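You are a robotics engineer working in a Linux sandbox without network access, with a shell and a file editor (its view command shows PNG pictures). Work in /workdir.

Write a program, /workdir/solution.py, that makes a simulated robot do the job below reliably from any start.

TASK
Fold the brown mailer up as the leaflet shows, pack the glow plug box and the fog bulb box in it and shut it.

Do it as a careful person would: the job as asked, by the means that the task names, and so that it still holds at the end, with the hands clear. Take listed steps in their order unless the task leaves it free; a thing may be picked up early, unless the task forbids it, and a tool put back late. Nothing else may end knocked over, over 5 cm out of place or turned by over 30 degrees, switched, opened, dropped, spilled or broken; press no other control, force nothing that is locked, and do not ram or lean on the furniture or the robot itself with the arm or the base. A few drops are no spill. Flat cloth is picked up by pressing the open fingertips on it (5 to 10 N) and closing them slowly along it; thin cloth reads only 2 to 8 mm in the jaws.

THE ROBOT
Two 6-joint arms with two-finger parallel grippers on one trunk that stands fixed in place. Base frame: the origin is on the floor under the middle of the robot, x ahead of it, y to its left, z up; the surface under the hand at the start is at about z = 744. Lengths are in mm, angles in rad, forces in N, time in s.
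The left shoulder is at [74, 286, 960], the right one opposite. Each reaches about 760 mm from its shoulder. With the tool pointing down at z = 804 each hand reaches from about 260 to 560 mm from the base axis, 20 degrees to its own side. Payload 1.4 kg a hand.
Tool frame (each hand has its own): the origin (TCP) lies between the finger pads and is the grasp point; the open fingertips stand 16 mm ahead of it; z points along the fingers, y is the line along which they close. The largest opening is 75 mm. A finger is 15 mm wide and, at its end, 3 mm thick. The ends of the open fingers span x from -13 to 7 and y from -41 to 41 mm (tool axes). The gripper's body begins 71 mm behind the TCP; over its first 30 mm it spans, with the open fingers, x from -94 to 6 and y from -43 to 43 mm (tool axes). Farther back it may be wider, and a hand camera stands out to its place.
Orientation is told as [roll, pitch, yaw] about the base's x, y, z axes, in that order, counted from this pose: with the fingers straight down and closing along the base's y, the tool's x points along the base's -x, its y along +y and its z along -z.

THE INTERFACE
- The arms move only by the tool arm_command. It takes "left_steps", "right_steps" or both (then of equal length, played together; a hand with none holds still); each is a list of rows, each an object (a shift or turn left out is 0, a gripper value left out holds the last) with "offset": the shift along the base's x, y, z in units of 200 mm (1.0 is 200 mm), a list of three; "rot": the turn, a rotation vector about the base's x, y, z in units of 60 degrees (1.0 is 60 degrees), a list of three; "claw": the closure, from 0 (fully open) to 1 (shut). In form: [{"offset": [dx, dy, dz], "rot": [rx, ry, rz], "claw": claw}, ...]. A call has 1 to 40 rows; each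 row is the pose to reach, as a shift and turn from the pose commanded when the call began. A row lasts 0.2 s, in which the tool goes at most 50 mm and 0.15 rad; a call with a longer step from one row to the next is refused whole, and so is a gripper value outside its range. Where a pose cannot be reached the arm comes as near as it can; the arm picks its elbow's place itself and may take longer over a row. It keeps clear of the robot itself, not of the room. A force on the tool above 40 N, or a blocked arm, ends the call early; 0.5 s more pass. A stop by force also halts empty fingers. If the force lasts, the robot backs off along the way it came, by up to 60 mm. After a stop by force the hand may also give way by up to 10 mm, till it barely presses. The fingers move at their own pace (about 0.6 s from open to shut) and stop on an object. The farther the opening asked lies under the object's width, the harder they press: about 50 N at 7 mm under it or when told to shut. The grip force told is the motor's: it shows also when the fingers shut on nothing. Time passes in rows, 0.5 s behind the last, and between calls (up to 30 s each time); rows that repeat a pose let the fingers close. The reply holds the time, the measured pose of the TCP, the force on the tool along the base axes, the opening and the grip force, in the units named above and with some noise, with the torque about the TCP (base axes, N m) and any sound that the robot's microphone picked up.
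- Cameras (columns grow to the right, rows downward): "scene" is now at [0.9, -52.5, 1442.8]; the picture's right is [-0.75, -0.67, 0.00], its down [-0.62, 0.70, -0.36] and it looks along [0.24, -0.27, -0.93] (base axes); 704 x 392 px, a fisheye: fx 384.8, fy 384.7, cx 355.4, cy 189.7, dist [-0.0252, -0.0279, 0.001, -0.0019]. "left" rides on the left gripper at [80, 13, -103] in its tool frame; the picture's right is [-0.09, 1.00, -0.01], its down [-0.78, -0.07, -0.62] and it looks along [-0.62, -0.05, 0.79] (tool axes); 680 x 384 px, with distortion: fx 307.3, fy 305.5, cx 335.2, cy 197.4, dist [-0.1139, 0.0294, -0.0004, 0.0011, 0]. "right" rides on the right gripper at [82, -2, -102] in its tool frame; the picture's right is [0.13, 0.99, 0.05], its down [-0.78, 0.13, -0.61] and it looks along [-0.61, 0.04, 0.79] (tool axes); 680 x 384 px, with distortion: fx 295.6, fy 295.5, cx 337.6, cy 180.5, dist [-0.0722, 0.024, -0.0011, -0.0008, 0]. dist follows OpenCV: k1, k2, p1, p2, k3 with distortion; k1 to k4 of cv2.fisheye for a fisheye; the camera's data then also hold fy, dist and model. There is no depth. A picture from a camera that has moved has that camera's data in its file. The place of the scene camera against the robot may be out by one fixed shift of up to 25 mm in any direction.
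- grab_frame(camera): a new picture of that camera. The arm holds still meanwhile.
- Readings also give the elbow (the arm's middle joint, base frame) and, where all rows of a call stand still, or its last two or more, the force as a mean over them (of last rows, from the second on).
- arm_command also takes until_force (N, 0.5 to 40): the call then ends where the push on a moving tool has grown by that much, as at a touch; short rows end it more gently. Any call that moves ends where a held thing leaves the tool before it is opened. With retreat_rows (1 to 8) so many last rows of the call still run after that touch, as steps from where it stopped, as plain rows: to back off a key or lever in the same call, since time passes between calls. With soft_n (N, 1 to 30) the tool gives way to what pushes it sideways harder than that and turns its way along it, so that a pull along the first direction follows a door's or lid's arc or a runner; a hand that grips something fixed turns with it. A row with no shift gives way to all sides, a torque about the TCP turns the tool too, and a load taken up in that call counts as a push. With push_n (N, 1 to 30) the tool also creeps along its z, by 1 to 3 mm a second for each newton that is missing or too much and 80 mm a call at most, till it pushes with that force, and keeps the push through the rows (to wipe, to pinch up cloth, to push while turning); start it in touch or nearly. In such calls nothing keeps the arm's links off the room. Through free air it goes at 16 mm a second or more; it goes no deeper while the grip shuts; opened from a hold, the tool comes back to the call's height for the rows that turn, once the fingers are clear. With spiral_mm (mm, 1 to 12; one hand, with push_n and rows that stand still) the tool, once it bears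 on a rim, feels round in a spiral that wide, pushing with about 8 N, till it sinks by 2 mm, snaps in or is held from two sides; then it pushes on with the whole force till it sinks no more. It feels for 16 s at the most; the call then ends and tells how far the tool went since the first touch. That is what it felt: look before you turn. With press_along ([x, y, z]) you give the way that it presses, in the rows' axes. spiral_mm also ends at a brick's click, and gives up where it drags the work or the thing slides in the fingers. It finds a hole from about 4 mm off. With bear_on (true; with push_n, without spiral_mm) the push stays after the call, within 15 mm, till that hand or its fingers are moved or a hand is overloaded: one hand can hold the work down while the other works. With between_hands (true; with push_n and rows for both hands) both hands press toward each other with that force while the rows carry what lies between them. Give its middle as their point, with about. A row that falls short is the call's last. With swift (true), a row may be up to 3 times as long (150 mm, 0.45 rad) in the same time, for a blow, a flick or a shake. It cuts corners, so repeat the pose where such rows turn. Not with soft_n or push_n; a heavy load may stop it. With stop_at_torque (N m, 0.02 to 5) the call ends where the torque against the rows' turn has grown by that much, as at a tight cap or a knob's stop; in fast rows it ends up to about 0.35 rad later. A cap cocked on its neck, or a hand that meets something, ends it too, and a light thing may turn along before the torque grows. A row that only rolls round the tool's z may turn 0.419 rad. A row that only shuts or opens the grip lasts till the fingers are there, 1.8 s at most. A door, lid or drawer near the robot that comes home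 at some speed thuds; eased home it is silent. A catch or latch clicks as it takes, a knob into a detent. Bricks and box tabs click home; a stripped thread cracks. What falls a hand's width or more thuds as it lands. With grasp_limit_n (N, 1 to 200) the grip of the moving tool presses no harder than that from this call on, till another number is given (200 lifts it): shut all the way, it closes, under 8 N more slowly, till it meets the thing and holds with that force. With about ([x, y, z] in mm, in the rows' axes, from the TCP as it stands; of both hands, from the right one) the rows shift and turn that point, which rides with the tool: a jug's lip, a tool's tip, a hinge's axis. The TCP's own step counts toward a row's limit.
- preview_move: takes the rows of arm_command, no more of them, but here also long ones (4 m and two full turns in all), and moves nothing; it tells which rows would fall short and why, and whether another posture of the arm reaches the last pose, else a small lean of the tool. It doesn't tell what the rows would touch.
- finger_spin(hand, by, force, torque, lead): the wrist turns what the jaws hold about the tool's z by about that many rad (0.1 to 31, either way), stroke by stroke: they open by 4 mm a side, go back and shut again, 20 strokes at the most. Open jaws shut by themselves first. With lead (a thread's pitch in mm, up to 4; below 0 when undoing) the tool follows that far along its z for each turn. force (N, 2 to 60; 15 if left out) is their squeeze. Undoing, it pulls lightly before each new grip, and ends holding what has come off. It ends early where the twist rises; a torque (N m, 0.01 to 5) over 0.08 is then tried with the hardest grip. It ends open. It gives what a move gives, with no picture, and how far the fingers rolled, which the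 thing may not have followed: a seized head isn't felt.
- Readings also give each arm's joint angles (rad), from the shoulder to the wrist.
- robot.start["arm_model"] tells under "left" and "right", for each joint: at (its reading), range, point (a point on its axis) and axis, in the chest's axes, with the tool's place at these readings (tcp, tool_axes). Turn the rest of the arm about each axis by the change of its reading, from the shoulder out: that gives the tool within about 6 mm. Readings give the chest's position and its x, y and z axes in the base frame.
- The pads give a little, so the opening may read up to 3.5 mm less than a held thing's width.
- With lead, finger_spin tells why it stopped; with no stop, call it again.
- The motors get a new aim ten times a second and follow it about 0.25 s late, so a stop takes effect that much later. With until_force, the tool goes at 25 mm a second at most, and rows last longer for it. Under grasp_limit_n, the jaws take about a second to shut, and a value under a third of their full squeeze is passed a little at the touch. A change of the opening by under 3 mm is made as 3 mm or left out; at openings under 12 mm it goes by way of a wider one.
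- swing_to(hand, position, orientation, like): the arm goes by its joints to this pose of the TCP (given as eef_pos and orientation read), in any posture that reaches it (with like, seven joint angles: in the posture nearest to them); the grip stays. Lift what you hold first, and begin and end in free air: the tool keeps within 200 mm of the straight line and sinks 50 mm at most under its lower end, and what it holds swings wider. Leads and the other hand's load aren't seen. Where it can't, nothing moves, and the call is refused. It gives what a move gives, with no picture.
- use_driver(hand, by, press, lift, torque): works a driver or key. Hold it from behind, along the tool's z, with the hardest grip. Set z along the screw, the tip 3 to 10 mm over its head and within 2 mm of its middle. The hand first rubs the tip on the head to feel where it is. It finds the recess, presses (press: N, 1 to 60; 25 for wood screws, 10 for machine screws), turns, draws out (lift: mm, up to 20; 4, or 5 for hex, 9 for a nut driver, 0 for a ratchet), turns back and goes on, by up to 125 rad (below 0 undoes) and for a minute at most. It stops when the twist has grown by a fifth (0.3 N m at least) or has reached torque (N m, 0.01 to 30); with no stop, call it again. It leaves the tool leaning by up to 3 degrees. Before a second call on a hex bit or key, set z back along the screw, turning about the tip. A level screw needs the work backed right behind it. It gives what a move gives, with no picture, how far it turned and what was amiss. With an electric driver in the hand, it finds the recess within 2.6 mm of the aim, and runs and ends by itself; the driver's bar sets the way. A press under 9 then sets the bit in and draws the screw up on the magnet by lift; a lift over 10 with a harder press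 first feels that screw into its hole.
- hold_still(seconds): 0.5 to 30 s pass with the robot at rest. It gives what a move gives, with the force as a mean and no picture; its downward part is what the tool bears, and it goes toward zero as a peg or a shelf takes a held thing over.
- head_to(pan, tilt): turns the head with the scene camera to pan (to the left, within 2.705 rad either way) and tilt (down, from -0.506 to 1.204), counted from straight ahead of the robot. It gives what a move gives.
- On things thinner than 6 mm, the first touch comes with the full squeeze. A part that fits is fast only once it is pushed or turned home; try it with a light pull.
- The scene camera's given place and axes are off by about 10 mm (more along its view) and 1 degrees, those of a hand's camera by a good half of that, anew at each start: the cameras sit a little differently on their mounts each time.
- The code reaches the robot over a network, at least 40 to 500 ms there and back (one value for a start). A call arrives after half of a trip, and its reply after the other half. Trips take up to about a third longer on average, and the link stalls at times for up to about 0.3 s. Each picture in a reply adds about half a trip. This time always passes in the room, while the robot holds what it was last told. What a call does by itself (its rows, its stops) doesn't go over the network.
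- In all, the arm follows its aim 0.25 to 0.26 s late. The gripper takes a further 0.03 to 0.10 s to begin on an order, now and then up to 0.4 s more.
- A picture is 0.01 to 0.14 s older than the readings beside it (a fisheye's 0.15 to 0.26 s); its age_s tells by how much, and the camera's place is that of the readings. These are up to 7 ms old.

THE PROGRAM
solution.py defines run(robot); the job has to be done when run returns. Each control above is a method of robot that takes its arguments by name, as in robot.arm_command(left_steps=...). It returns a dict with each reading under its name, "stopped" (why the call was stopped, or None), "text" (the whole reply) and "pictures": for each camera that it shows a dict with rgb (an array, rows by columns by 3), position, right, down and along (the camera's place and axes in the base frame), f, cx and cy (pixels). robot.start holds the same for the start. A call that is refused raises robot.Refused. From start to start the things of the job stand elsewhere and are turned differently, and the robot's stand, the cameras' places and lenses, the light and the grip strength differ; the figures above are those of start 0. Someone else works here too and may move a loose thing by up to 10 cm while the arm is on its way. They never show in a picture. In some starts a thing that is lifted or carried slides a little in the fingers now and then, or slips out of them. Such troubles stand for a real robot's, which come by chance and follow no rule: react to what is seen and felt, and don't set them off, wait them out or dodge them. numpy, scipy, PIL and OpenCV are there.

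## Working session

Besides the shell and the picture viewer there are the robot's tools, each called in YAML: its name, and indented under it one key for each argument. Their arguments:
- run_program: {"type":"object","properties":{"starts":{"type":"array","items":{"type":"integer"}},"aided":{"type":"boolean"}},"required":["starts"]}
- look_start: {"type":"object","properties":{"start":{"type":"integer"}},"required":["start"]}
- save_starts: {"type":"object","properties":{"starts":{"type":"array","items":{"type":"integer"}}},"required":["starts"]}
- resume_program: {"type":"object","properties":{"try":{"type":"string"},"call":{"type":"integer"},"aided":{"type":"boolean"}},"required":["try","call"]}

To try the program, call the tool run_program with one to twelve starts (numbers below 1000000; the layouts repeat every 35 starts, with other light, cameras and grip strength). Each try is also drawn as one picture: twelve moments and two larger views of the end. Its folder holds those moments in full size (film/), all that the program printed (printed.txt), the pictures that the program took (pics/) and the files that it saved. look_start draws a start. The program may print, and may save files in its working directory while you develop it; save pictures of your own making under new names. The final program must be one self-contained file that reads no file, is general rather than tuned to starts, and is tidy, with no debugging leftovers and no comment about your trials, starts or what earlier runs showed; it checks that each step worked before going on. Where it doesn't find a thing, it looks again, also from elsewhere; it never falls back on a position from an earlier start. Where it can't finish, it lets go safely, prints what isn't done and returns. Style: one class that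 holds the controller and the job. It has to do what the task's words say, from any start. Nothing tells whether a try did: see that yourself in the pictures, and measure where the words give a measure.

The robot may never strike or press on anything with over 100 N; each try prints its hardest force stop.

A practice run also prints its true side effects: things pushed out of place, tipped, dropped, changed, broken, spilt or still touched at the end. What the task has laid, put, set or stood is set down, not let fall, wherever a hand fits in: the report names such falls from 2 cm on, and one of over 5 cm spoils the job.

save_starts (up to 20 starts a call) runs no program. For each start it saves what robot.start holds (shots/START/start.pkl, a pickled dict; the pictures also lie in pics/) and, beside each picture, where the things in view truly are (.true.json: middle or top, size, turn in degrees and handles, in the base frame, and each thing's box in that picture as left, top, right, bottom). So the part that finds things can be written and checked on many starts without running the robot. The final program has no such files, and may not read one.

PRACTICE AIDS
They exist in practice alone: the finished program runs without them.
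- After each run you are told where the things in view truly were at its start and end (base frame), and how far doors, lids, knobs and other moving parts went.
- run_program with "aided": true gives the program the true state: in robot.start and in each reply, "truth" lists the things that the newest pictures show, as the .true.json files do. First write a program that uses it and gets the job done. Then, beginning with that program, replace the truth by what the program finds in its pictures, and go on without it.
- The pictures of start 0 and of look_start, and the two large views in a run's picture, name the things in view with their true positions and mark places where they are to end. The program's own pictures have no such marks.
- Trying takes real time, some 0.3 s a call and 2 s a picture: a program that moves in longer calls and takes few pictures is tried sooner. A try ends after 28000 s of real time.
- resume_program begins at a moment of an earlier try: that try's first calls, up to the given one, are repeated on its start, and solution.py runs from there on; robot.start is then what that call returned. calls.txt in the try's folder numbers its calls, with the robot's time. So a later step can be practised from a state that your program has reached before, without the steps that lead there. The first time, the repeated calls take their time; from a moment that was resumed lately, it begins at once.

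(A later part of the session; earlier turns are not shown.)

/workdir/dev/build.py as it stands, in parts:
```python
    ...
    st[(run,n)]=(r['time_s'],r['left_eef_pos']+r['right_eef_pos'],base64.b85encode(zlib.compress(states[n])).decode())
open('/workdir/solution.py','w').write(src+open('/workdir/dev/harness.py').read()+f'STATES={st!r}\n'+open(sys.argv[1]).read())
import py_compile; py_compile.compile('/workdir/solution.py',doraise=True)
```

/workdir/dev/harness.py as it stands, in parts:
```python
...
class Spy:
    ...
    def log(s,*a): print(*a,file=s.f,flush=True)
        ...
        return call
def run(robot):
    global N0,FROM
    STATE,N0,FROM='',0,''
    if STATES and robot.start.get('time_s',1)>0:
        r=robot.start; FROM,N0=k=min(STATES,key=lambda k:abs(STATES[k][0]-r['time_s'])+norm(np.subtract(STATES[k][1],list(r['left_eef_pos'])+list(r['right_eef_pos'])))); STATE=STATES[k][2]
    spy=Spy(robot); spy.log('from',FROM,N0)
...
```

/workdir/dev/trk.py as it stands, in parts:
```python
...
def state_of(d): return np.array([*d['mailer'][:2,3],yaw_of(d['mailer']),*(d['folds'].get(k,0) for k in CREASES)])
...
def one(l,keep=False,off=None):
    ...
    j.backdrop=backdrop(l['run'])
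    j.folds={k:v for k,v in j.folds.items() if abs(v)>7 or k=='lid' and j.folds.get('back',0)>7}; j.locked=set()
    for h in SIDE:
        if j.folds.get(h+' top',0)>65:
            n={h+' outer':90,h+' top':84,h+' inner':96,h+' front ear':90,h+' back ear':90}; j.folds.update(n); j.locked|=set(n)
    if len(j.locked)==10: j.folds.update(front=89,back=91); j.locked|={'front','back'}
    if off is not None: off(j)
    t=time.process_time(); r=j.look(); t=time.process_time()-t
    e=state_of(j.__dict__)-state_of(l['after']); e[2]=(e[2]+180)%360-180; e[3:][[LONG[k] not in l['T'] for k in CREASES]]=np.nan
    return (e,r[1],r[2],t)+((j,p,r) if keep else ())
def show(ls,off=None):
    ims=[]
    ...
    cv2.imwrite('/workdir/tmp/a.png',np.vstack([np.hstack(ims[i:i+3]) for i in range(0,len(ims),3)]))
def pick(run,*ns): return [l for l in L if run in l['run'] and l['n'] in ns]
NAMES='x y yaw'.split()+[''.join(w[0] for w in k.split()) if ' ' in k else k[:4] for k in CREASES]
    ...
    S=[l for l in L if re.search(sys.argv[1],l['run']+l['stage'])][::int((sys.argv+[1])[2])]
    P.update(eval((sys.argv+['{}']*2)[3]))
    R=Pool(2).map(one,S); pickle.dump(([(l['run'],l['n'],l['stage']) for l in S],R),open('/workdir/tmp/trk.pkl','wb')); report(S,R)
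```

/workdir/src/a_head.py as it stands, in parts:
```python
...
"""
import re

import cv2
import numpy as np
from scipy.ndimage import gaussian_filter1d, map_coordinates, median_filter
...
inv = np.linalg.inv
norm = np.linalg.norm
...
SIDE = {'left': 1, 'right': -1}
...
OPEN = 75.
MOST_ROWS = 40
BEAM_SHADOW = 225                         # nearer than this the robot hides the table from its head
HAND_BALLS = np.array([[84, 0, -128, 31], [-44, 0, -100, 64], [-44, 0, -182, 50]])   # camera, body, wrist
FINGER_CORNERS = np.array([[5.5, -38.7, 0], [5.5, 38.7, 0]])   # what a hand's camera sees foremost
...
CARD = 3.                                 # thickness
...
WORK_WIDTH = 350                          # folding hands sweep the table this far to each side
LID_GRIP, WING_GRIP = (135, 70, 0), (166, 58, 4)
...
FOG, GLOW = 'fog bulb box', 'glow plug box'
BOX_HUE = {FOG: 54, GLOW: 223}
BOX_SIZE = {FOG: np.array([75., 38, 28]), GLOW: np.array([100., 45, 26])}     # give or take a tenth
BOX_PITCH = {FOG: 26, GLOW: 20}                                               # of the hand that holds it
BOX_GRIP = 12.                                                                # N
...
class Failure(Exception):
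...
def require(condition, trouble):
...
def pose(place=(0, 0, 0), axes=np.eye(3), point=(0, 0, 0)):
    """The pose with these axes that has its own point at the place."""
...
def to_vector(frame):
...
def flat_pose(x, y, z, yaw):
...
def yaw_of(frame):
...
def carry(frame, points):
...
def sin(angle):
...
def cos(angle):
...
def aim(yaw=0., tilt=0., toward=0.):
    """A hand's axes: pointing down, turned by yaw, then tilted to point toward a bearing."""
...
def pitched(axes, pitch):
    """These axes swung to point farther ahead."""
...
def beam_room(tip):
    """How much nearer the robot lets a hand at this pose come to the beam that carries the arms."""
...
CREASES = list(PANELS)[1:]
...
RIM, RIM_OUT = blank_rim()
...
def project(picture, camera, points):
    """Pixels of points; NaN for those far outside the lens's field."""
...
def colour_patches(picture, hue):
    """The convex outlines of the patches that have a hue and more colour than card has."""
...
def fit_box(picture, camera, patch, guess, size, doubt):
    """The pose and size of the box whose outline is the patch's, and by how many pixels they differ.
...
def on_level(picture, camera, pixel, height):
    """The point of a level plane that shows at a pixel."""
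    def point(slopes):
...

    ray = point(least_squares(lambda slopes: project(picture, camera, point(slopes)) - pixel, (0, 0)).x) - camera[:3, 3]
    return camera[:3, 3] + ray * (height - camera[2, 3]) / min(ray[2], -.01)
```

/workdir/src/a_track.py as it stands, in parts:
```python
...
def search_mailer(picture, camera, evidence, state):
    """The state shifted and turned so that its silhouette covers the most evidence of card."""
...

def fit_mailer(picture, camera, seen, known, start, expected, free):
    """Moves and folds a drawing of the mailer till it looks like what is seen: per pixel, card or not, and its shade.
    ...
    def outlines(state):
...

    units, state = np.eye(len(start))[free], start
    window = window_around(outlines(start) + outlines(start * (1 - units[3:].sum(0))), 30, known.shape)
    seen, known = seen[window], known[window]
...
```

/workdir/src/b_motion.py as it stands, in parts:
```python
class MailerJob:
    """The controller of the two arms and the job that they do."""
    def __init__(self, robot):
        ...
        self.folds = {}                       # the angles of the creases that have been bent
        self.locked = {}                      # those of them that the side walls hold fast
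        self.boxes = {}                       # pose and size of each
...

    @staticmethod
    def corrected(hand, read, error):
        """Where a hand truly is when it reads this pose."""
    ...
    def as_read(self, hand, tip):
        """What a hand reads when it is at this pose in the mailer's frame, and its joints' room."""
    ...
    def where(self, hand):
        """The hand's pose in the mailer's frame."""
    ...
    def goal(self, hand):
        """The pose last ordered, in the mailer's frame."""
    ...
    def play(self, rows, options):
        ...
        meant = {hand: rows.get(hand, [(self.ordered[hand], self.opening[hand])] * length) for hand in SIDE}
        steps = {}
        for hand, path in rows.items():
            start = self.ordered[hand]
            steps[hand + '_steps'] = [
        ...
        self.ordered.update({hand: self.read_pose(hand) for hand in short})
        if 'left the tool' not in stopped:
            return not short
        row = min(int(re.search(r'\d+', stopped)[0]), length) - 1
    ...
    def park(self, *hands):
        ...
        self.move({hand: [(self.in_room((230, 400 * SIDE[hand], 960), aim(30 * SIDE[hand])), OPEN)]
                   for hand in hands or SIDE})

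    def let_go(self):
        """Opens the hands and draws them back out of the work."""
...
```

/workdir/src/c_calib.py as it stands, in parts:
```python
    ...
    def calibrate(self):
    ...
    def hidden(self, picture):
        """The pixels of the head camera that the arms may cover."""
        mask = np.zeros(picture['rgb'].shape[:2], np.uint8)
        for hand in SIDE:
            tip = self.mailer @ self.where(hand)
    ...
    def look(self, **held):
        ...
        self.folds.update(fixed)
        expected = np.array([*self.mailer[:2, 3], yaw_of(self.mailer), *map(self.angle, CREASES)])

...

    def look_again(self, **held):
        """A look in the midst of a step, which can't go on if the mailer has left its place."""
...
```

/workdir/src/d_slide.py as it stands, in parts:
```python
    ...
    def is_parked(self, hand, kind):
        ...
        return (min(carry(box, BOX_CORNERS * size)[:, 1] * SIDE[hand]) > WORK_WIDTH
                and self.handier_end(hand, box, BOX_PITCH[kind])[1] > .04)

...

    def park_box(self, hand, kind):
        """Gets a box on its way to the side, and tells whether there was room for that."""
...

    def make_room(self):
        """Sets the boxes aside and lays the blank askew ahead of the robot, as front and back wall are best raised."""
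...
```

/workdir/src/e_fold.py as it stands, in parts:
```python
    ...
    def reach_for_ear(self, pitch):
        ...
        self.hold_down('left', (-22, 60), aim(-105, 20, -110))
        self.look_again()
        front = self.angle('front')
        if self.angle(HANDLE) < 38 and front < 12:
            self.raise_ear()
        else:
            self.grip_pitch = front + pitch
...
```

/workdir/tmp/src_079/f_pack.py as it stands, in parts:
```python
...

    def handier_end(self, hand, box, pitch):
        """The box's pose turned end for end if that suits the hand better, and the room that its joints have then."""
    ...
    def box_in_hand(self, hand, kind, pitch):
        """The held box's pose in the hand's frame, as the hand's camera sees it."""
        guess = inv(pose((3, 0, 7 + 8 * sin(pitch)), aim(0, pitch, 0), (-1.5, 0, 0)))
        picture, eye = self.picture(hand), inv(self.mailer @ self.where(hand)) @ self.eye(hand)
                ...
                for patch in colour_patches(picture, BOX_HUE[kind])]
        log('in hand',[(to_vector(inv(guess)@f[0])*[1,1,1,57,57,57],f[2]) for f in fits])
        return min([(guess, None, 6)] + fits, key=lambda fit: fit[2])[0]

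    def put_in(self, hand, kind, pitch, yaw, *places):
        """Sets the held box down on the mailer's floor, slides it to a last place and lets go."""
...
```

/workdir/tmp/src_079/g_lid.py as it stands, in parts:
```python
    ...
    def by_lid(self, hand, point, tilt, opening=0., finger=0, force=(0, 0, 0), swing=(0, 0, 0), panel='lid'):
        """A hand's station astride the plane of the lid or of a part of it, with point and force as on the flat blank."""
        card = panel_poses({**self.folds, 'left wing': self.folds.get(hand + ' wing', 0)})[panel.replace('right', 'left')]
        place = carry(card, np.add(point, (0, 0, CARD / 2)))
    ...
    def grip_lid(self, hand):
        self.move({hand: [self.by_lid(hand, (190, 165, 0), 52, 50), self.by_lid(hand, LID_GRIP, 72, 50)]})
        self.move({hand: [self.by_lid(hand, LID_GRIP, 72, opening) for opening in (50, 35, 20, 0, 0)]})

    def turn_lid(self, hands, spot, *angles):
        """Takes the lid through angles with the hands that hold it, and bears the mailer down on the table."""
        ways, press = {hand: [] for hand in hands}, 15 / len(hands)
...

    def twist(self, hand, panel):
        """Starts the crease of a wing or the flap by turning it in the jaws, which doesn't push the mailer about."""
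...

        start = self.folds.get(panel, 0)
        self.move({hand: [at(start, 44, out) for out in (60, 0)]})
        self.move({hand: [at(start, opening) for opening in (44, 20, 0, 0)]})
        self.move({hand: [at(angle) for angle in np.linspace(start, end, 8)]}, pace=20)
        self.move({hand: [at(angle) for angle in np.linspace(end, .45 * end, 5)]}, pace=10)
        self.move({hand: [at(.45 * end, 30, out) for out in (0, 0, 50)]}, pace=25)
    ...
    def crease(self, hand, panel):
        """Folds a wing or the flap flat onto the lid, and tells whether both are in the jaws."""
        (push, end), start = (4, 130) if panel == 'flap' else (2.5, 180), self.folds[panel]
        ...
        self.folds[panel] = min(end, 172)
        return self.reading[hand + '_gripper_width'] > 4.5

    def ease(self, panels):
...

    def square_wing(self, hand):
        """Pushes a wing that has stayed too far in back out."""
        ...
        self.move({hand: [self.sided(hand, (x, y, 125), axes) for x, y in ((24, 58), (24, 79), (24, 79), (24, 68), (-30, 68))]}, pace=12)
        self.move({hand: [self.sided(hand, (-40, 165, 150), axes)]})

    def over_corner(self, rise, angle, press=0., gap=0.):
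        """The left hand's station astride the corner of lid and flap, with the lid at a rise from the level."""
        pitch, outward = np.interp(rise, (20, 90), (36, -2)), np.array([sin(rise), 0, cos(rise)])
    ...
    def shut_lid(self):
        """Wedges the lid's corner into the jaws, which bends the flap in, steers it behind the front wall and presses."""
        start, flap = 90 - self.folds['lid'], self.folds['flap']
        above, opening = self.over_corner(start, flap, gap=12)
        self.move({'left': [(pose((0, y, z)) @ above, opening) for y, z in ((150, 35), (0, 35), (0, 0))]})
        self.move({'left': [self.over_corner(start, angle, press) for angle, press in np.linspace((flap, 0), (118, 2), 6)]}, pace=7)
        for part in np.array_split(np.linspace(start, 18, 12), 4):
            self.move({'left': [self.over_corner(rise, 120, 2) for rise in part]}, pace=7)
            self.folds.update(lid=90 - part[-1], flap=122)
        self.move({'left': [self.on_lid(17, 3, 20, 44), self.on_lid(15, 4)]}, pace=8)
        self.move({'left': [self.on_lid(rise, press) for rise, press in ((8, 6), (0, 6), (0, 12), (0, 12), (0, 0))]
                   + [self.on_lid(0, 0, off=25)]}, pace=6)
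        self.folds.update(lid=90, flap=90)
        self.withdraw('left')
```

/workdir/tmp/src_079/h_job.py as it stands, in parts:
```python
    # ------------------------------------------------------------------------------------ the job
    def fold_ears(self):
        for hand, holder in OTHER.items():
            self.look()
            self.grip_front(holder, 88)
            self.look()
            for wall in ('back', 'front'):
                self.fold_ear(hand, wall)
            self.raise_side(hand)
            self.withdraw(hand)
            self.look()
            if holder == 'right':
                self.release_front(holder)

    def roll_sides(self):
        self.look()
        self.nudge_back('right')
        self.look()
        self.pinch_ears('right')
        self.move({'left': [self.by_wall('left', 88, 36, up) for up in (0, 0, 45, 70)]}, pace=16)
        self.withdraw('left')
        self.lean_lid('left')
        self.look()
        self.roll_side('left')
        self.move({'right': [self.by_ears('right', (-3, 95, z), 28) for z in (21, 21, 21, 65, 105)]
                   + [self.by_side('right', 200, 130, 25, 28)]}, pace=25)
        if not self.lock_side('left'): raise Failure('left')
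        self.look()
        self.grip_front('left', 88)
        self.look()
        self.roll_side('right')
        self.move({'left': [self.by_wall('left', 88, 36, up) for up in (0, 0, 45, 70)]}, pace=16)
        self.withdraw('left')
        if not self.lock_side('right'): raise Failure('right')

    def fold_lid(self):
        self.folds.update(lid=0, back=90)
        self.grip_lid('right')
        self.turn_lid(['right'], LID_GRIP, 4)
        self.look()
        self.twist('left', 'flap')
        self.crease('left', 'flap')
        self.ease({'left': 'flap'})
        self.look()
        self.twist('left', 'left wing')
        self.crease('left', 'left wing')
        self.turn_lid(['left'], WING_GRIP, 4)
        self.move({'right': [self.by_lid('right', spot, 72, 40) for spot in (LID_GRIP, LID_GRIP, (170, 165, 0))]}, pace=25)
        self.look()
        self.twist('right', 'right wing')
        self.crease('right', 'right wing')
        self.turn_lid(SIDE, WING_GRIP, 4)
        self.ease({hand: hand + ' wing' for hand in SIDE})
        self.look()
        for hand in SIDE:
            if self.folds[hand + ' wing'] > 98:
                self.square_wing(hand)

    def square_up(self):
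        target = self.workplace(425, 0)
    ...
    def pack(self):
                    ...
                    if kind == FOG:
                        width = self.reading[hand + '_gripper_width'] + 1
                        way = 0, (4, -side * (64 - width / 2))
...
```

```bash
cd /workdir/tmp && cat > ed.py <<'E'
from sub import sub
sub('b_',
'''        steps = {}
        for hand, path in rows.items():
''','''        steps, loads = {}, {hand: self.width(hand) for hand in rows if self.is_laden(hand)}
        for hand, path in rows.items():
''',
'''        if 'left the tool' not in stopped:
''','''        require(all(self.width(hand) > width - 6 for hand, width in loads.items()), 'a box has slipped out of the jaws')
        if 'left the tool' not in stopped:
''',
'''    @staticmethod
    def corrected''','''    def width(self, hand):
        return self.reading[hand + '_gripper_width']

    def is_laden(self, hand):
        """Whether something as thick as a box keeps the jaws apart."""
        return self.opening[hand] == 0 and self.width(hand) > 20

    @staticmethod
    def corrected''',
('    def let_go',None),'')
sub('e_',"self.reading[hand + '_gripper_width']","self.width(hand)")
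sub('d_',
"self.handier_end(hand, box, BOX_PITCH[kind])[1]","self.handier_end(hand, kind)[1]",
('    def park_box','    def make_room'),
'''    def parking_spot(self, hand):
        y = (WORK_WIDTH + 45) * SIDE[hand]
        return flat_pose(max(360, np.polyval(self.edge, y) + 85), y, self.mailer[2, 3], 0)

    def set_aside(self, hand, kind):
        """Sets a held box down on its hand's side of the table."""
        for height, pace in ((22, 25), (5, 8)):
            self.move({hand: [self.by_box(hand, self.parking_spot(hand), BOX_PITCH[kind], height=height)]}, pace=pace)
        self.move({hand: [(pose((0, 0, rise)) @ self.where(hand), OPEN) for rise in (0, 0, 0, 0, 60)]}, pace=25, grasp_limit_n=200)

    def park_box(self, hand, kind):
        """Gets a box on its way to the side, and tells whether there was room for that."""
        if np.any(np.all(abs(carry(inv(self.parking_spot(hand)) @ self.mailer, RIM)[:, :2]) < (65, 45), 1)):
            return False
        if self.handier_end(hand, kind)[1] < .03:
            self.draw_box_near(hand, kind)
        elif self.take_box(hand, kind):
            self.set_aside(hand, kind)
        self.park(hand)
        return True

''')
sub('b_','''                   for hand in hands or SIDE})''','''                   for hand in hands or SIDE}, grasp_limit_n=200)''')
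sub('f_',
('    def handier_end','        guess = inv('),
'''    def handier_end(self, hand, kind):
        """A box's pose turned end for end if that suits the hand better, and the room that its joints have then."""
        ends = [self.boxes[kind][0] @ flat_pose(0, 0, 0, yaw) for yaw in (0, 180)]
        rooms = [min(self.as_read(hand, inv(self.mailer) @ tip)[1], beam_room(tip) / 200)
                 for tip in (end @ pose((3, 0, 10), aim(0, BOX_PITCH[kind], 0)) for end in ends)]
        return ends[np.argmax(rooms)], max(rooms)

    def is_inside(self, kind):
        return np.all(abs(inv(self.mailer) @ self.boxes[kind][0])[:2, 3] < (45, 85))

    def take_box(self, hand, kind):
        """Has a close look at a box, picks it up gently and tells whether it is in the jaws."""
        seen, pitch, inside = self.handier_end(hand, kind)[0], BOX_PITCH[kind], self.locked and self.is_inside(kind)
        if not inside:
            self.move({hand: [self.by_box(hand, seen, 0, OPEN, 80, -25)]}, rest=1)
            if not self.find_box(kind, hand):
                return False
        box, room = self.handier_end(hand, kind)
        if room < 0 or abs(yaw_of(inv(seen) @ box)) > 40:
            return False
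        opening, above = (self.boxes[kind][1][1] + 14, 95) if inside else (OPEN, 55)
        self.move({hand: [self.by_box(hand, box, pitch, opening, height) for height in (above, 7)]}, pace=20)
        self.move({hand: [self.by_box(hand, box, pitch)]}, rest=2, grasp_limit_n=BOX_GRIP)
        self.move({hand: [self.by_box(hand, box, pitch, height=22)]}, pace=15)
        return self.is_laden(hand)

    def box_in_hand(self, hand, kind):
        """The held box's pose in the hand's frame, as the hand's camera sees it."""
        pitch = BOX_PITCH[kind]
''',
("        log('in hand'","        return min([(guess"),"        log('in hand',[(to_vector(inv(guess)@f[0])*[1,1,1,57,57,57],round(f[2],1)) for f in fits if f[2]<9])  # DEV\n",
('    def put_in',None),
'''    def put_in(self, hand, kind, yaw, *places):
        """Sets the held box down on the mailer's floor, slides it to a last place and lets go."""
        axes = pitched(aim(yaw, BOX_PITCH[kind], yaw), 4 * abs(sin(yaw)))
        self.move({hand: [pose((0, 0, 70)) @ self.goal(hand), self.sided(hand, (-20, 230, 90), aim(0, BOX_PITCH[kind], 0))]})
        foot = self.box_in_hand(hand, kind)[:3, 3]
        self.look()

        def over(place, height):
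            return pose((*place, CARD + height), axes, foot)

        self.move({hand: [over((-25, 190 * SIDE[hand]), 78), over(places[0], 72)]})
        self.move({hand: [over(places[0], height) for height in (35, 8, 3)] + [over(places[-1], height) for height in (3, -2)]}, pace=10)
        require(carry(self.where(hand), foot)[2] < 16, f'the {kind} does not go down to the floor')
        self.move({hand: [(self.where(hand), self.width(hand) + 7)]}, rest=1)
        self.move({hand: [pose(by) @ self.goal(hand) for by in ((0, 0, 30), (0, 0, 75))]}, pace=15, grasp_limit_n=200)
        self.withdraw(hand)

    def pack(self, kind):
        """The fog bulb box goes along a side wall, the glow plug box across the rest of the floor."""
        hand, side = self.packers[kind], SIDE[self.packers[GLOW]]
        self.park()
        self.search_box(kind)
        if self.handier_end(hand, kind)[1] < .02 and not self.is_inside(kind):
            self.draw_box_near(hand, kind)
            self.park()
            self.search_box(kind)
        require(self.take_box(hand, kind), f'the {hand} hand has missed the {kind}')
        self.boxes[kind][1][1] = self.width(hand) + 1
        width = self.boxes[FOG][1][1]
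        if kind == FOG:
            self.put_in(hand, kind, 0, (4, -side * (64 - width / 2)))
        else:
            self.put_in(hand, kind, -90 * side, (-3, side * (26 + width) / 2), (3, side * width / 2))
        self.look()
        require(not self.find_box(kind) or self.is_inside(kind), f'the {kind} lies outside the mailer')
        self.boxes[FOG][1][1] = width

''')
sub('g_',
'''for opening in (50, 35, 20, 0, 0)]})
''','''for opening in (50, 35, 20, 0, 0)]})
        self.require_card(hand, 'lid')
        self.turn_lid([hand], LID_GRIP)
''',
('    def turn_lid','    def twist'),
'''    def turn_lid(self, hands, spot, angle=4.):
        """Sets the lid about upright with the hands that hold it, and bears the mailer down on the table."""
        self.folds['lid'], press = angle, 15 / len(hands)
        self.move({hand: [self.by_lid(hand, spot, 70, force=(-press * cos(angle), 0, press * sin(angle)))] for hand in hands}, pace=12)

''',
"self.folds.get(hand + ' wing', 0)","self.angle(hand + ' wing')",
'''        start = self.folds.get(panel, 0)
''','''        self.look_again()
        start = self.angle(panel)
        if start > 40:
            return
''',
'''for opening in (44, 20, 0, 0)]})
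''','''for opening in (44, 20, 0, 0)]})
        self.require_card(hand, panel)
''',
'''"""Folds a wing or the flap flat onto the lid, and tells whether both are in the jaws."""''',
'''"""Folds a wing flat onto the lid. The flap is bent less, as its spring has to keep the mailer shut."""''',
'''        return self.reading[hand + '_gripper_width'] > 4.5
''','''        self.require_card(hand, panel, 2)
''',
'''    def square_wing(''','''    def fold_lid(self):
        """Bends in the tuck flap and both wings, while one hand or the other holds the lid."""
        fresh = self.angle('left wing') < 70
        if fresh:
            self.grip_lid('right')
            if self.angle('flap') < 52:
                self.twist('left', 'flap')
                self.crease('left', 'flap')
                self.ease({'left': 'flap'})
                self.look_again()
                require(self.angle('flap') > 50, 'the tuck flap does not stay bent')
            self.twist('left', 'left wing')
        self.crease('left', 'left wing')
        self.turn_lid(['left'], WING_GRIP)
        if fresh:
            self.move({'right': [self.by_lid('right', spot, 72, 40) for spot in (LID_GRIP, LID_GRIP, (170, 165, 0))]}, pace=25)
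        self.twist('right', 'right wing')
        self.crease('right', 'right wing')
        self.turn_lid(SIDE, WING_GRIP)
        self.ease({hand: hand + ' wing' for hand in SIDE})
        self.look()
        require(self.angle('left wing', 'right wing') > 78, 'the wings do not stay bent')

    def square_wing(''',
'''        self.move({hand: [self.sided(hand, (-40, 165, 150), axes)]})
''','''        self.move({hand: [self.sided(hand, (-40, 165, 150), axes)]})
        self.folds[hand + ' wing'] = 86
        self.look()
''',
'''        start, flap = 90 - self.folds['lid'], self.folds['flap']
''','''        for hand in SIDE:
            if self.angle(hand + ' wing') > 98 and self.angle('lid') < 10:
                self.square_wing(hand)
        start, flap = max(90 - self.angle('lid'), 30), self.angle('flap')
''',
('        for part in np.array_split','        self.move({\'left\': [self.on_lid(17'),
'''        self.move({'left': [self.over_corner(rise, 120, 2) for rise in np.linspace(start, 18, 12)]}, pace=7)
''',
'''        self.folds.update(lid=90, flap=90)
        self.withdraw('left')
''','''        self.folds.update(lid=90, flap=90)
        self.withdraw('left')
        self.park()
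        self.look()
        require(self.angle('lid') > 82, 'the lid does not stay shut')
''')
open('/workdir/src/h_job.py','w').write('''
    # ------------------------------------------------------------------------------------ the job
    def get_bearings(self):
        self.find_blank()
        require(self.calibrate() and self.survey(), 'the cameras do not agree on where the mailer lies')

    def let_go(self):
        """Sets down a box that is still held, opens the hands and draws them back out of the work."""
        self.reading = self.robot.hold_still(seconds=1)
        for kind, hand in self.packers.items():
            if self.is_laden(hand):
                self.withdraw(hand)
                self.set_aside(hand, kind)
        for hand in SIDE:
            tip, opening = self.where(hand), np.clip(self.width(hand) + 10, 34, OPEN)
            if norm(tip[:3, 3] * (1, 1.3, 1)) < 290:
                self.move({hand: [(tip, opening)] * 3 + [tip @ pose((0, 0, -90))]}, pace=20)
            self.park(hand)

    def attempt(self, *actions):
        """Does a step, and begins it anew after a setback."""
        for tries_left in reversed(range(TRIES)):
            try:
                for action in actions:
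                    action()
                return
            except (Failure, self.robot.Refused) as setback:
                print(f'Setback: {setback}.')
                log('SETBACK', setback)  # DEV
                for _ in range(2):
                    with suppress(Failure, self.robot.Refused):
                        self.let_go()
                        break
                require(tries_left, setback)

    def steps(self):
        steps = {'raise the front wall': self.raise_front,
                 'raise the back wall': self.raise_back,
                 'set the back wall upright': self.set_back,
                 **{f'fold the {hand} ears in': partial(self.fold_ears, hand) for hand in SIDE},
                 'roll the left wall': self.roll_left_side,
                 'roll the right wall': self.roll_right_side,
                 **{f'pack the {kind}': partial(self.pack, kind) for kind in (FOG, GLOW)},
                 'fold wings and tuck flap': self.fold_lid,
                 'shut the lid': self.shut_lid}
        return {'find the mailer': [self.get_bearings], 'make room': [self.make_room],
                **{name: [self.arrange, action] for name, action in steps.items()}}

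    def do(self):
        steps = self.steps()
        for name in list(steps):
            try:
                self.attempt(*steps[name])
            except Failure:
                print('Not done: ' + ', '.join(steps) + '.')
                return
            del steps[name]
        print('The mailer is folded, packed and shut.')
''')
open('/workdir/src/z_run.py','w').write('''

def run(robot):
    MailerJob(robot).do()
''')
sub('a_h','import re\n','import re\nfrom contextlib import suppress\nfrom functools import partial\n',
'MOST_ROWS = 40\n','MOST_ROWS = 40\nTRIES = 5\n')
E
python3 ed.py; cd ..; cat > tmp/t.py <<'E'
import sys; sys.path[:0]=['/workdir/dev','/workdir/tmp']
from trk import *
for l in L:
    if l['stage']=='pack' and '078' in l['run']:
        j=MailerJob.__new__(MailerJob); j.__dict__.update(l['after']); p=load(l['f']); j.picture=lambda c:p; j.boxes={}
        o=[]
        for k in BOX_HUE:
            if k in l['T']:
                t=l['T'][k]; w=j.t2w@flat_pose(*t['centre'][:2],0,t['yaw']); b=inv(j.mailer)@w
                if abs(b[1,3])<90: o+=[k[:3],b[:2,3]]+([(j.boxes[k][0]-w)[:2,3],'%.0f'%((yaw_of(inv(w)@j.boxes[k][0])+90)%180-90),j.boxes[k][1][:1],t['size'][0]] if j.find_box(k) else ['MISSED'])
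        if o: print(l['run'][-2:],l['n'],*o)
E
python3 tmp/t.py
```

```text
36 270 fog [-7.9 50.3] [8.1 0.5] -1 [69.5] 72.0
36 276 fog [-8.8 49.8] [9.  1.3] -2 [70.4] 72.0 glo [ -8.2 -22.4] [ 6.6 -1.6] -0 [98.5] 104.0
46 254 fog [  0.2 -43.7] MISSED
46 260 fog [  3.9 -57.2] MISSED glo [12.8 18.4] [7.1 0.4] 1 [100.8] 107.0
49 262 fog [  4.8 -46.4] [ 8.  -2.2] 0 [68.9] 73.0
49 268 fog [  4.8 -47.1] [ 7.6 -1.7] 2 [69.8] 73.0 glo [ 2. 23.] [5.5 1.3] -1 [95.6] 103.0
62 282 fog [ -1.9 -42.1] MISSED
62 288 fog [  0.  -50.4] [ 8.1 -1.8] 3 [75.1] 73.0 glo [-2.8 19.6] [6.  0.8] 1 [95.7] 102.0
67 255 fog [ -1.4 -46.2] MISSED
67 261 fog [ -1.9 -47.3] [10.2 -0.2] 1 [74.1] 72.0 glo [-5.7 17.8] [6.8 2.3] 0 [86.] 93.0
```

```bash
cd /workdir/tmp && cat > ed.py <<'E'
from sub import sub
sub('f_',
('    def find_box','    def search_box'),
'''    def find_box(self, kind, camera='scene'):
        """Looks for a box on its broad or narrow face, notes its pose and size, and tells whether it showed whole."""
        picture, eye, level, fits = self.picture(camera), self.eye(camera), self.mailer[2, 3], []
        for patch in colour_patches(picture, BOX_HUE[kind]):
            x, y, _ = on_level(picture, eye, (patch.min(0) + patch.max(0)) / 2, level + 14)
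            if not (120 < x < 800 and abs(y) < 750):
                continue
            unseen = 22 * self.is_inside((x, y, level))     # behind the front wall
            for (order, odds), yaw in product((([0, 1, 2], 1), ([0, 2, 1], 1.6)), (0, 60, 120)):
                size = BOX_SIZE[kind][order]
                box, scaled, miss = fit_box(picture, eye, patch, flat_pose(x, y, level + unseen, yaw), size - (0, 0, .85 * unseen),
                                            (30, 30, .3, .003, .003, 1, .06))
                if abs(scaled[0] / size[0] - 1) < .16 and miss < (1.6 if camera == 'scene' else 4):
                    fits.append((odds * miss, pose((0, 0, -unseen)) @ box, size * scaled[0] / size[0]))
        if fits:
            self.boxes[kind] = min(fits, key=lambda fit: fit[0])[1:]
        self.fits = fits  # DEV
        return bool(fits)

''',
('    def is_inside','    def take_box'),
'''    def is_inside(self, place):
        """Whether a place in the room is between the finished walls."""
        return bool(self.locked) and np.all(abs(carry(inv(self.mailer), place)[:2]) < (50, 88))

    def is_packed(self, kind):
        return self.is_inside(self.boxes[kind][0][:3, 3])

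''',
"self.locked and self.is_inside(kind)","self.is_packed(kind)","self.is_inside(kind)","self.is_packed(kind)")
sub('a_h','from functools import partial\n','from functools import partial\nfrom itertools import product\n')
E
python3 ed.py; cd ..; sed -i 's/j.boxes={}/j.boxes={}; j.locked={1:1}/; s/j.boxes\[k\]\[1\]\[:1\]/j.boxes[k][1],"%.1f"%min(f[0] for f in j.fits)/' tmp/t.py; python3 tmp/t.py
cat > tmp/t2.py <<'E'
import sys; sys.path[:0]=['/workdir/tmp']
from lib import *
from pic import files
import time
for d in sorted(glob.glob('/workdir/runs/078*')+glob.glob('/workdir/runs/070*')):
    rec,states=pickle.load(open(d+'/rec.pkl','rb')); o=[]
    for n,(f,r) in sorted(files(d).items()):
        if n<33 or n-1 not in states: continue
        a,b=pickle.loads(states[n-1]),pickle.loads(states[n])
        rd=[q for q in rec if q['n']<n and 'left_eef_pos' in q]
        for k in b['boxes']:
            if rd and (k not in a['boxes'] or r['cam']!='scene' and not np.array_equal(a['boxes'][k][0],b['boxes'][k][0])):
                j=MailerJob.__new__(MailerJob); j.__dict__.update(a); j.locked={}; j.reading=rd[-1]; p=load(f); j.picture=lambda c:p
                t=time.time(); j.find_box(k,r['cam']); t=time.time()-t
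                o.append(r['cam'][0]+k[0]+'%.1f/%.1f'%tuple(min([f[0] for f in j.fits if (f[2][1]>f[2][2])==v]+[9]) for v in (True,False)))
    print(d[-11:],*o,'%.1fs'%t)
E
python3 tmp/t2.py
```

```text
36 270 fog [-7.9 50.3] [ 1.2 -0.3] -0 [74.1 37.6 27.7] 0.7 72.0
36 276 fog [-8.8 49.8] [2.2 0.6] -1 [75. 38. 28.] 0.5 72.0 glo [ -8.2 -22.4] [ 0.1 -0.9] 1 [102.3  46.   26.6] 0.3 104.0
46 254 fog [  0.2 -43.7] MISSED
46 260 fog [  3.9 -57.2] MISSED glo [12.8 18.4] [-0.1 -0.1] 1 [105.3  47.4  27.4] 0.5 107.0
49 262 fog [  4.8 -46.4] [-0.1 -1.3] -1 [74.1 37.6 27.7] 0.5 73.0
49 268 fog [  4.8 -47.1] [-0.4 -0.9] 0 [75. 38. 28.] 0.5 73.0 glo [ 2. 23.] [-2.1  0.8] -0 [99.6 44.8 25.9] 0.3 103.0
62 282 fog [ -1.9 -42.1] MISSED
62 288 fog [  0.  -50.4] [ 0.8 -0.8] 1 [80.8 40.9 30.2] 0.6 73.0 glo [-2.8 19.6] [-1.5  0.4] -1 [99.8 44.9 25.9] 0.4 102.0
67 255 fog [ -1.4 -46.2] MISSED
67 261 fog [ -1.9 -47.3] [3.  0.4] 1 [79.5 40.3 29.7] 0.7 72.0 glo [-5.7 17.8] [-1.2  1.6] -0 [89.6 40.3 23.3] 0.7 93.0
070_start13 sf0.8/1.1 lg0.5/3.4 rf0.7/6.0 lg0.5/3.4 lg0.5/3.4 lg0.5/3.3 lg0.5/3.3 lg0.5/3.4 lg0.5/3.4 lg0.5/3.3 lg0.5/3.2 lg0.5/3.4 0.1s
070_start20 sf0.6/1.4 sg0.5/1.9 lf0.9/9.0 rg0.7/9.0 0.1s
070_start34 sf0.7/1.1 sg0.6/1.2 lf1.0/6.4 rg0.5/9.0 rg0.5/9.0 0.1s
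/070_start5 sf0.8/1.3 rg0.6/3.5 rg0.6/3.5 lf0.8/5.0 rg0.8/3.4 rg0.6/3.5 rg0.6/9.0 0.2s
078_start36 sf0.5/1.5 sg0.5/2.4 lf0.7/5.5 lf0.7/5.6 rg0.7/9.0 0.1s
078_start46 sf0.4/1.6 sg0.4/2.1 lg0.7/9.0 rf0.9/6.4 rf0.9/6.0 lg0.8/9.0 0.3s
078_start49 sf0.6/1.3 sg0.3/9.0 lg0.6/9.0 rf0.7/6.0 rf0.7/5.7 lg0.7/9.0 0.2s
078_start57 sf0.5/0.8 sg0.5/1.5 rf0.8/9.0 0.1s
078_start62 sf0.6/1.1 sg0.5/9.0 lg0.8/9.0 rf0.6/5.7 rf0.8/5.9 lg0.8/9.0 0.1s
078_start67 sf0.5/2.2 sg0.5/2.0 lg0.8/9.0 rf0.7/5.8 rf0.8/5.9 lg0.8/9.0 0.2s
```

```bash
cd /workdir && python3 tmp/pic.py 078_start46 254 260
```

```text
(no output)
```

View /workdir/tmp/a.png

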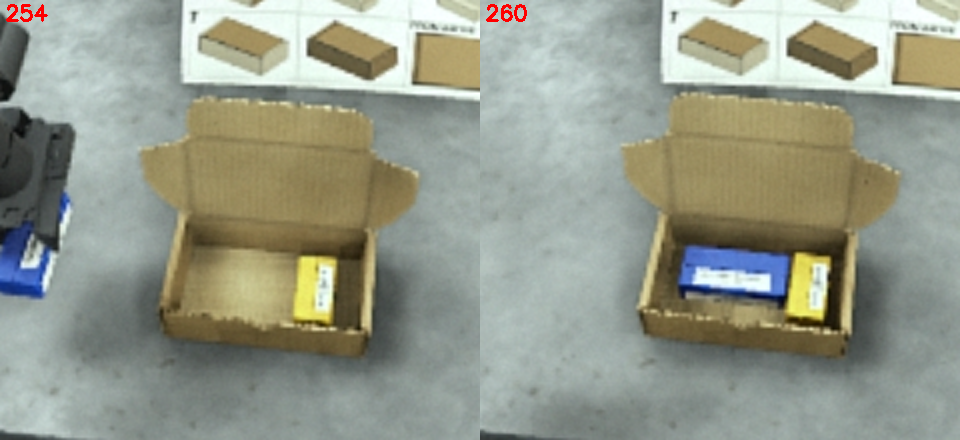

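```bash
cd /workdir/tmp && cat > ed.py <<'E'
from sub import sub
sub('a_h',
('    coloured = strength > .34','    return patches'),
'''    patches = []
    for least in (.34, .54):
        coloured = strength > least
        labels = cv2.connectedComponents(cv2.dilate(np.uint8(coloured), np.ones((5, 5))))[1]
        for label in np.flatnonzero(np.bincount(labels[coloured]) > 60):
            core = coloured & (labels == label)
            level = max(least - .04, .55 * np.percentile(strength[core], 70))
            fine = np.uint8(cv2.resize(strength * (labels == label), None, fx=3, fy=3) > level)
            fine = cv2.morphologyEx(fine, cv2.MORPH_OPEN, np.ones((5, 5)))
            if abs(np.median(hues[core]) - hue) < 13 and fine.any():
                patches.append((cv2.convexHull(cv2.findNonZero(fine))[:, 0] - 1) / 3)
''')
E
python3 ed.py; cd ..; python3 tmp/t.py | cut -c1-70
cat > dev/final.py <<'E'
# writes the final solution.py (or, with "log", one with the harness's logging round it)
import glob,re,py_compile
src=''.join(open(f).read() for f in sorted(glob.glob('/workdir/src/[a-z]_*.py')))
open('/workdir/solution.py','w').write(re.sub(r'.*# DEV\n','',src)); py_compile.compile('/workdir/solution.py',doraise=True)
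E
python3 - <<'E'
s=open('/workdir/dev/trk.py').read()
s=s.replace("; j.locked=set()","; j.locked={}").replace("j.locked|=set(n)","j.locked.update(n)").replace("j.folds.update(front=89,back=91); j.locked|={'front','back'}","j.locked.update(front=89,back=91)")
s=s.replace("    t=time.process_time(); r=j.look(); t=time.process_time()-t","    t=time.process_time()\n    try: j.look()\n    except Failure: pass\n    t=time.process_time()-t; r=(state_of(j.__dict__),0,j.unlike,0,np.ones((392,704)))")
s=s.replace("    P.update(eval((sys.argv+['{}']*2)[3]))\n    R=Pool(2).map(one,S)","    R=Pool(2).map(partial(one,off=kick if len(sys.argv)>3 else None),S)")
s=s.replace("def pick(","def kick(j):\n    g=np.random.default_rng(int(j.mailer[0,3]*1000)); a=g.uniform(0,360); j.mailer=j.mailer@flat_pose(100*cos(a),100*sin(a),0,g.uniform(-30,30))\ndef pick(")
open('/workdir/dev/trk.py','w').write(s)
E
python3 dev/trk.py 078 3; python3 dev/trk.py 078 4 kick
```

```text
36 270 fog [-7.9 50.3] [ 1.2 -0.3] -0 [74.1 37.6 27.7] 0.7 72.0
36 276 fog [-8.8 49.8] [2.2 0.6] -1 [75. 38. 28.] 0.5 72.0 glo [ -8.2 
46 254 fog [  0.2 -43.7] [ 0.1 -2.7] 1 [79.2 40.1 29.6] 0.5 73.0
                    x     y   yaw  fron  back   lid  flap   lfe   rfe   lbe   rbe    lo    ro    lt    rt    li    ri    lw    rw time 0.7
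make_room     6   5.5   0.7   0.4   0.1   0.0   0.0   0.0   0.1   0.1   0.1  35.0   0.0  29.2   0.2   0.1   0.2   0.2   0.1   nan u 0.054
raise_front   4   2.5   0.8   0.4   0.1   0.0   0.0   nan   0.1   0.0   0.1   0.1   0.0   0.0   0.2   0.1   0.0   0.0   0.1   nan u 0.002
raise_back    6   1.5   0.6   0.4   4.8   0.0   6.7   0.1   0.1   3.0   0.7   0.1   0.7   0.9   0.2   0.1   0.2   0.2   0.5   0.0 u 0.002
fold_ears    10   2.6   2.0   0.6   4.1   5.4   6.6   1.2   1.8   1.0   3.8   1.5   2.5   0.8   1.4   1.3   1.4   1.3   0.5   0.1 u 0.029
roll_sides   11   1.7   2.9   1.3   5.8   4.4   4.9   1.4   0.5   2.2   1.5   2.0   4.7   5.0   2.5   3.7   1.6   2.8   0.5   0.1 u 0.037
pack          5   1.0   1.1   0.5   0.4   1.2   8.9   1.3   0.5   0.5   0.5   0.5   0.5   0.5   2.5   3.7   1.6   2.8   0.5   0.1 u 0.032
fold_lid      6   1.2   0.3   0.4   0.4   0.3   2.1   4.5   0.5   0.5   0.5   0.5   0.5   0.5   2.5   2.8   1.6   2.0   2.4   2.1 u 0.024
shut_lid      4  78.2   1.6  18.3   0.5   nan   nan  57.1   0.5   0.5   0.5   0.5   0.5   0.5   2.5   2.8   1.6   1.9   9.6  38.6 u 0.195
set_back      2   0.5   0.9   0.2   nan   nan   nan   nan   0.1   0.3   1.3   1.3   0.0   0.0   0.1   1.3   0.2   0.1   0.3   0.0 u 0.000
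median           -0.2  -0.4   0.1  -0.6  -0.1   0.2  -1.1   0.0   0.2   0.0   0.5   0.0   0.0   0.1   0.0  -0.6  -0.1  -0.1   0.0
90%               2.4   1.7   0.6   4.1   4.0   4.9   7.1   0.5   1.2   1.3   1.5   0.7   1.0   2.2   2.7   1.4   1.8   0.5   1.5
                    x     y   yaw  fron  back   lid  flap   lfe   rfe   lbe   rbe    lo    ro    lt    rt    li    ri    lw    rw time 1.3
make_room     7   6.9   1.0   0.6   0.1   0.0   0.0   0.0   0.1   0.0   0.1  33.4   0.0  30.3   0.2   0.1   0.2   0.2   0.1   0.0 u 0.053
raise_back    3   1.6   0.7   0.2   3.9   0.0   8.1   0.0   0.1   1.6   0.5   0.1   0.5   0.8   0.2   0.1   0.2   0.2   0.4   nan u 0.003
fold_ears     7   2.5   2.1   0.5   4.0   5.0   1.9   1.4   0.8   0.8   3.4   5.1   2.5   0.9   1.4   1.3   1.4   1.4   0.5   0.1 u 0.024
roll_sides    7   1.2   1.9   0.9   4.8   5.1   5.0   1.4   0.5   1.2   0.5   2.0   0.5   2.9   2.5   3.7   1.6   2.8   0.3   0.1 u 0.034
pack          3   1.2   0.8   0.6   0.4   1.4   3.1   1.3   0.5   0.5   0.5   0.5   0.5   0.5   2.5   2.7   1.6   1.0   0.5   0.1 u 0.037
fold_lid      7   1.2   1.1   0.5   0.4   0.4   2.1   4.6   0.5   0.5   0.5   0.5   0.5   0.5   2.5   3.7   1.6   2.8   8.6   2.2 u 0.024
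raise_front   3   2.1   0.7   0.5   2.2   0.0   0.0   nan   0.2   1.2   0.7   0.1   0.7   0.0   0.2   0.1   0.2   0.1   0.4   0.0 u 0.001
set_back      3   0.8   0.5   0.5   nan   nan   nan   nan   0.2   0.4   1.3   1.3   0.0   0.0   0.1   1.3   0.2   0.1   0.5   0.1 u 0.032
median           -0.5  -0.2  -0.0  -1.2   0.0   0.2   0.7   0.0   0.2   0.0   0.5   0.0   0.0   0.1  -0.1  -0.2  -0.1  -0.2   0.0
90%               1.6   1.1   0.5   3.9   3.7   3.1   2.6   0.5   1.2   1.3   1.9   0.6   1.7   2.2   2.7   1.4   1.9   1.1   1.7Traceback (most recent call last):
  File "/workdir/tmp/t.py", line 10, in <module>
    if abs(b[1,3])<90: o+=[k[:3],b[:2,3]]+([(j.boxes[k][0]-w)[:2,3],'%.0f'%((yaw_of(inv(w)@j.boxes[k][0])+90)%180-90),j.boxes[k][1],"%.1f"%min(f[0] for f in j.fits),t['size'][0]] if j.find_box(k) else ['MISSED'])
                                                                                                                                                                                      ~~~~~~~~~~^^^
  File "<string>", line 1313, in find_box
  File "<string>", line 406, in on_level
    return func(*args, **kwargs)
    result = trf(vector_fun.fun, vector_fun.jac, x0, f0, J0, lb, ub, ftol, xtol,
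                 gtol, max_nfev, x_scale, loss_function, tr_solver,
                 tr_options.copy(), verbose, callback=callback_wrapped)
    return trf_no_bounds(
        fun, jac, x0, f0, J0, ftol, xtol, gtol, max_nfev, x_scale,
        loss_function, tr_solver, tr_options, verbose, callback=callback)
    U, s, V = svd(J_h, full_matrices=False)
              ~~~^^^^^^^^^^^^^^^^^^^^^^^^^^
    return f(*arrays, *other_args, **kwargs)
    a1 = _asarray_validated(a, check_finite=check_finite)
    a = toarray(a)
    raise ValueError(
        "array must not contain infs or NaNs")
ValueError: array must not contain infs or NaNs
```

```bash
cd /workdir/tmp && cat > ed.py <<'E'
from sub import sub
sub('a_h',
('    ray = point(least_squares','    return camera[:3, 3] + ray'),
'''    def miss(slopes):
        return np.nan_to_num(project(picture, camera, point(slopes)) - pixel, nan=999.)

    ray = point(least_squares(miss, (0, 0), max_nfev=20).x) - camera[:3, 3]
''')
sub('b_',"        self.locked = {} ","        self.seen_folds = {}                  # as they were at the last look\n        self.locked = {} ")
sub('c_',
('        expected = np.array([*self.mailer[:2, 3]','    def look_again'),
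'''        expected, unchanged = (np.array([*self.mailer[:2, 3], yaw_of(self.mailer), *(folds.get(name, 0) for name in CREASES)])
                               for folds in (self.folds, {**self.seen_folds, **fixed}))
        free = np.array([True] * 3 + [name in self.folds and name not in fixed for name in CREASES])
        fit = partial(fit_mailer, picture, camera, cv2.merge([card, card * shade]), known, free)
        unlike, state = fit(expected)
        for guess in (expected, unchanged):
            if unlike > .04:
                other = fit(search_mailer(picture, camera, (2 * card - 1) * known, guess))
                unlike, state = other if other[0] < .7 * unlike else (unlike, state)
        self.unlike = unlike  # DEV
        require(unlike < .15, 'the mailer is not seen as it should be')
        self.mailer = flat_pose(*state[:2], level, state[2])
        self.folds = {name: angle for name, angle in zip(CREASES, state[3:]) if name in self.folds}
        self.seen_folds = dict(self.folds)

''',
'''"""The pixels of the head camera that the arms may cover."""
        mask = np.zeros(picture['rgb'].shape[:2], np.uint8)
''','''"""The pixels of the head camera that the arms and their beam may cover."""
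        beam = [(x, way * y, 920) for x, way in ((160, 1), (-100, -1)) for y in range(-360, 361, 90)]
        mask = cv2.fillPoly(np.zeros(picture['rgb'].shape[:2], np.uint8), [np.int32(project(picture, self.scene_camera, beam))], 1)
''')
sub('a_t',"seen, known, start, expected, free):","seen, known, free, expected):",
"units, state = np.eye(len(start))[free], start","units, state = np.eye(len(expected))[free], expected",
"outlines(start) + outlines(start * (1","outlines(state) + outlines(state * (1")
E
python3 ed.py; cd ..; python3 tmp/t.py | cut -c1-70 | tail -8
python3 - <<'E'
s=open('/workdir/dev/trk.py').read()
s=s.replace("    if off is not None: off(j)","    pr=[q for q in L if q['run']==l['run'] and q['n']<l['n']]; j.seen_folds={k:v for k,v in (pr[-1]['after']['folds'] if pr else j.folds).items() if k in j.folds}\n    if off is not None: off(j)")
open('/workdir/dev/trk.py','w').write(s)
E
python3 dev/trk.py '078.*(make_room|shut_lid)|07[679].*(shut|-)' 1
```

```text
46 254 fog [  0.2 -43.7] [ 0.1 -2.7] 1 [79.2 40.1 29.6] 0.5 73.0
46 260 fog [  3.9 -57.2] [-0.   0.3] 1 [79.  40.  29.5] 0.5 73.0 glo [
49 262 fog [  4.8 -46.4] [-0.2 -1.3] -1 [73.  37.  27.3] 0.5 73.0
49 268 fog [  4.8 -47.1] [-0.4 -0.9] 0 [75. 38. 28.] 0.5 73.0 glo [ 2.
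62 282 fog [ -1.9 -42.1] [ 1.6 -1.4] -0 [78.1 39.6 29.1] 0.6 73.0
62 288 fog [  0.  -50.4] [ 1.1 -0.8] 1 [79.4 40.2 29.6] 0.6 73.0 glo [
67 255 fog [ -1.4 -46.2] [ 2.7 -1.1] 2 [78.  39.5 29.1] 0.6 72.0
67 261 fog [ -1.9 -47.3] [ 3.2 -0.4] 0 [77.4 39.2 28.9] 0.6 72.0 glo [
                    x     y   yaw  fron  back   lid  flap   lfe   rfe   lbe   rbe    lo    ro    lt    rt    li    ri    lw    rw time 0.6
-             8   1.2   0.7   0.4   2.9   1.4   0.8   1.6   0.5   2.1   0.5   3.1   0.5   3.1   6.0   6.4   5.1   5.4   3.1   0.1 u 0.000
shut_lid     10   1.4   1.2   0.7   0.5   0.4  18.9  21.5   0.5   0.5   0.5   0.5   0.5   0.5   6.0   3.3   5.1   4.1   2.3   2.1 u 0.023
make_room    21   1.9   1.7   2.5   0.1   0.0   0.0   0.1   0.1   0.1   0.1   0.1   0.0   0.2   0.2   0.1   0.2   0.2   0.1   0.1 u 0.022
median           -0.6  -0.5  -0.0  -0.1  -0.4   0.0   0.8   0.0   0.0   0.0   0.5   0.0   0.0   0.2   0.0  -0.1  -0.1  -0.1   0.0
90%               1.2   0.9   0.5   0.5   1.4  18.5  16.6   0.5   0.5   0.5   0.6   0.5   0.5   6.0   2.8   4.8   2.0   1.6   1.4
```

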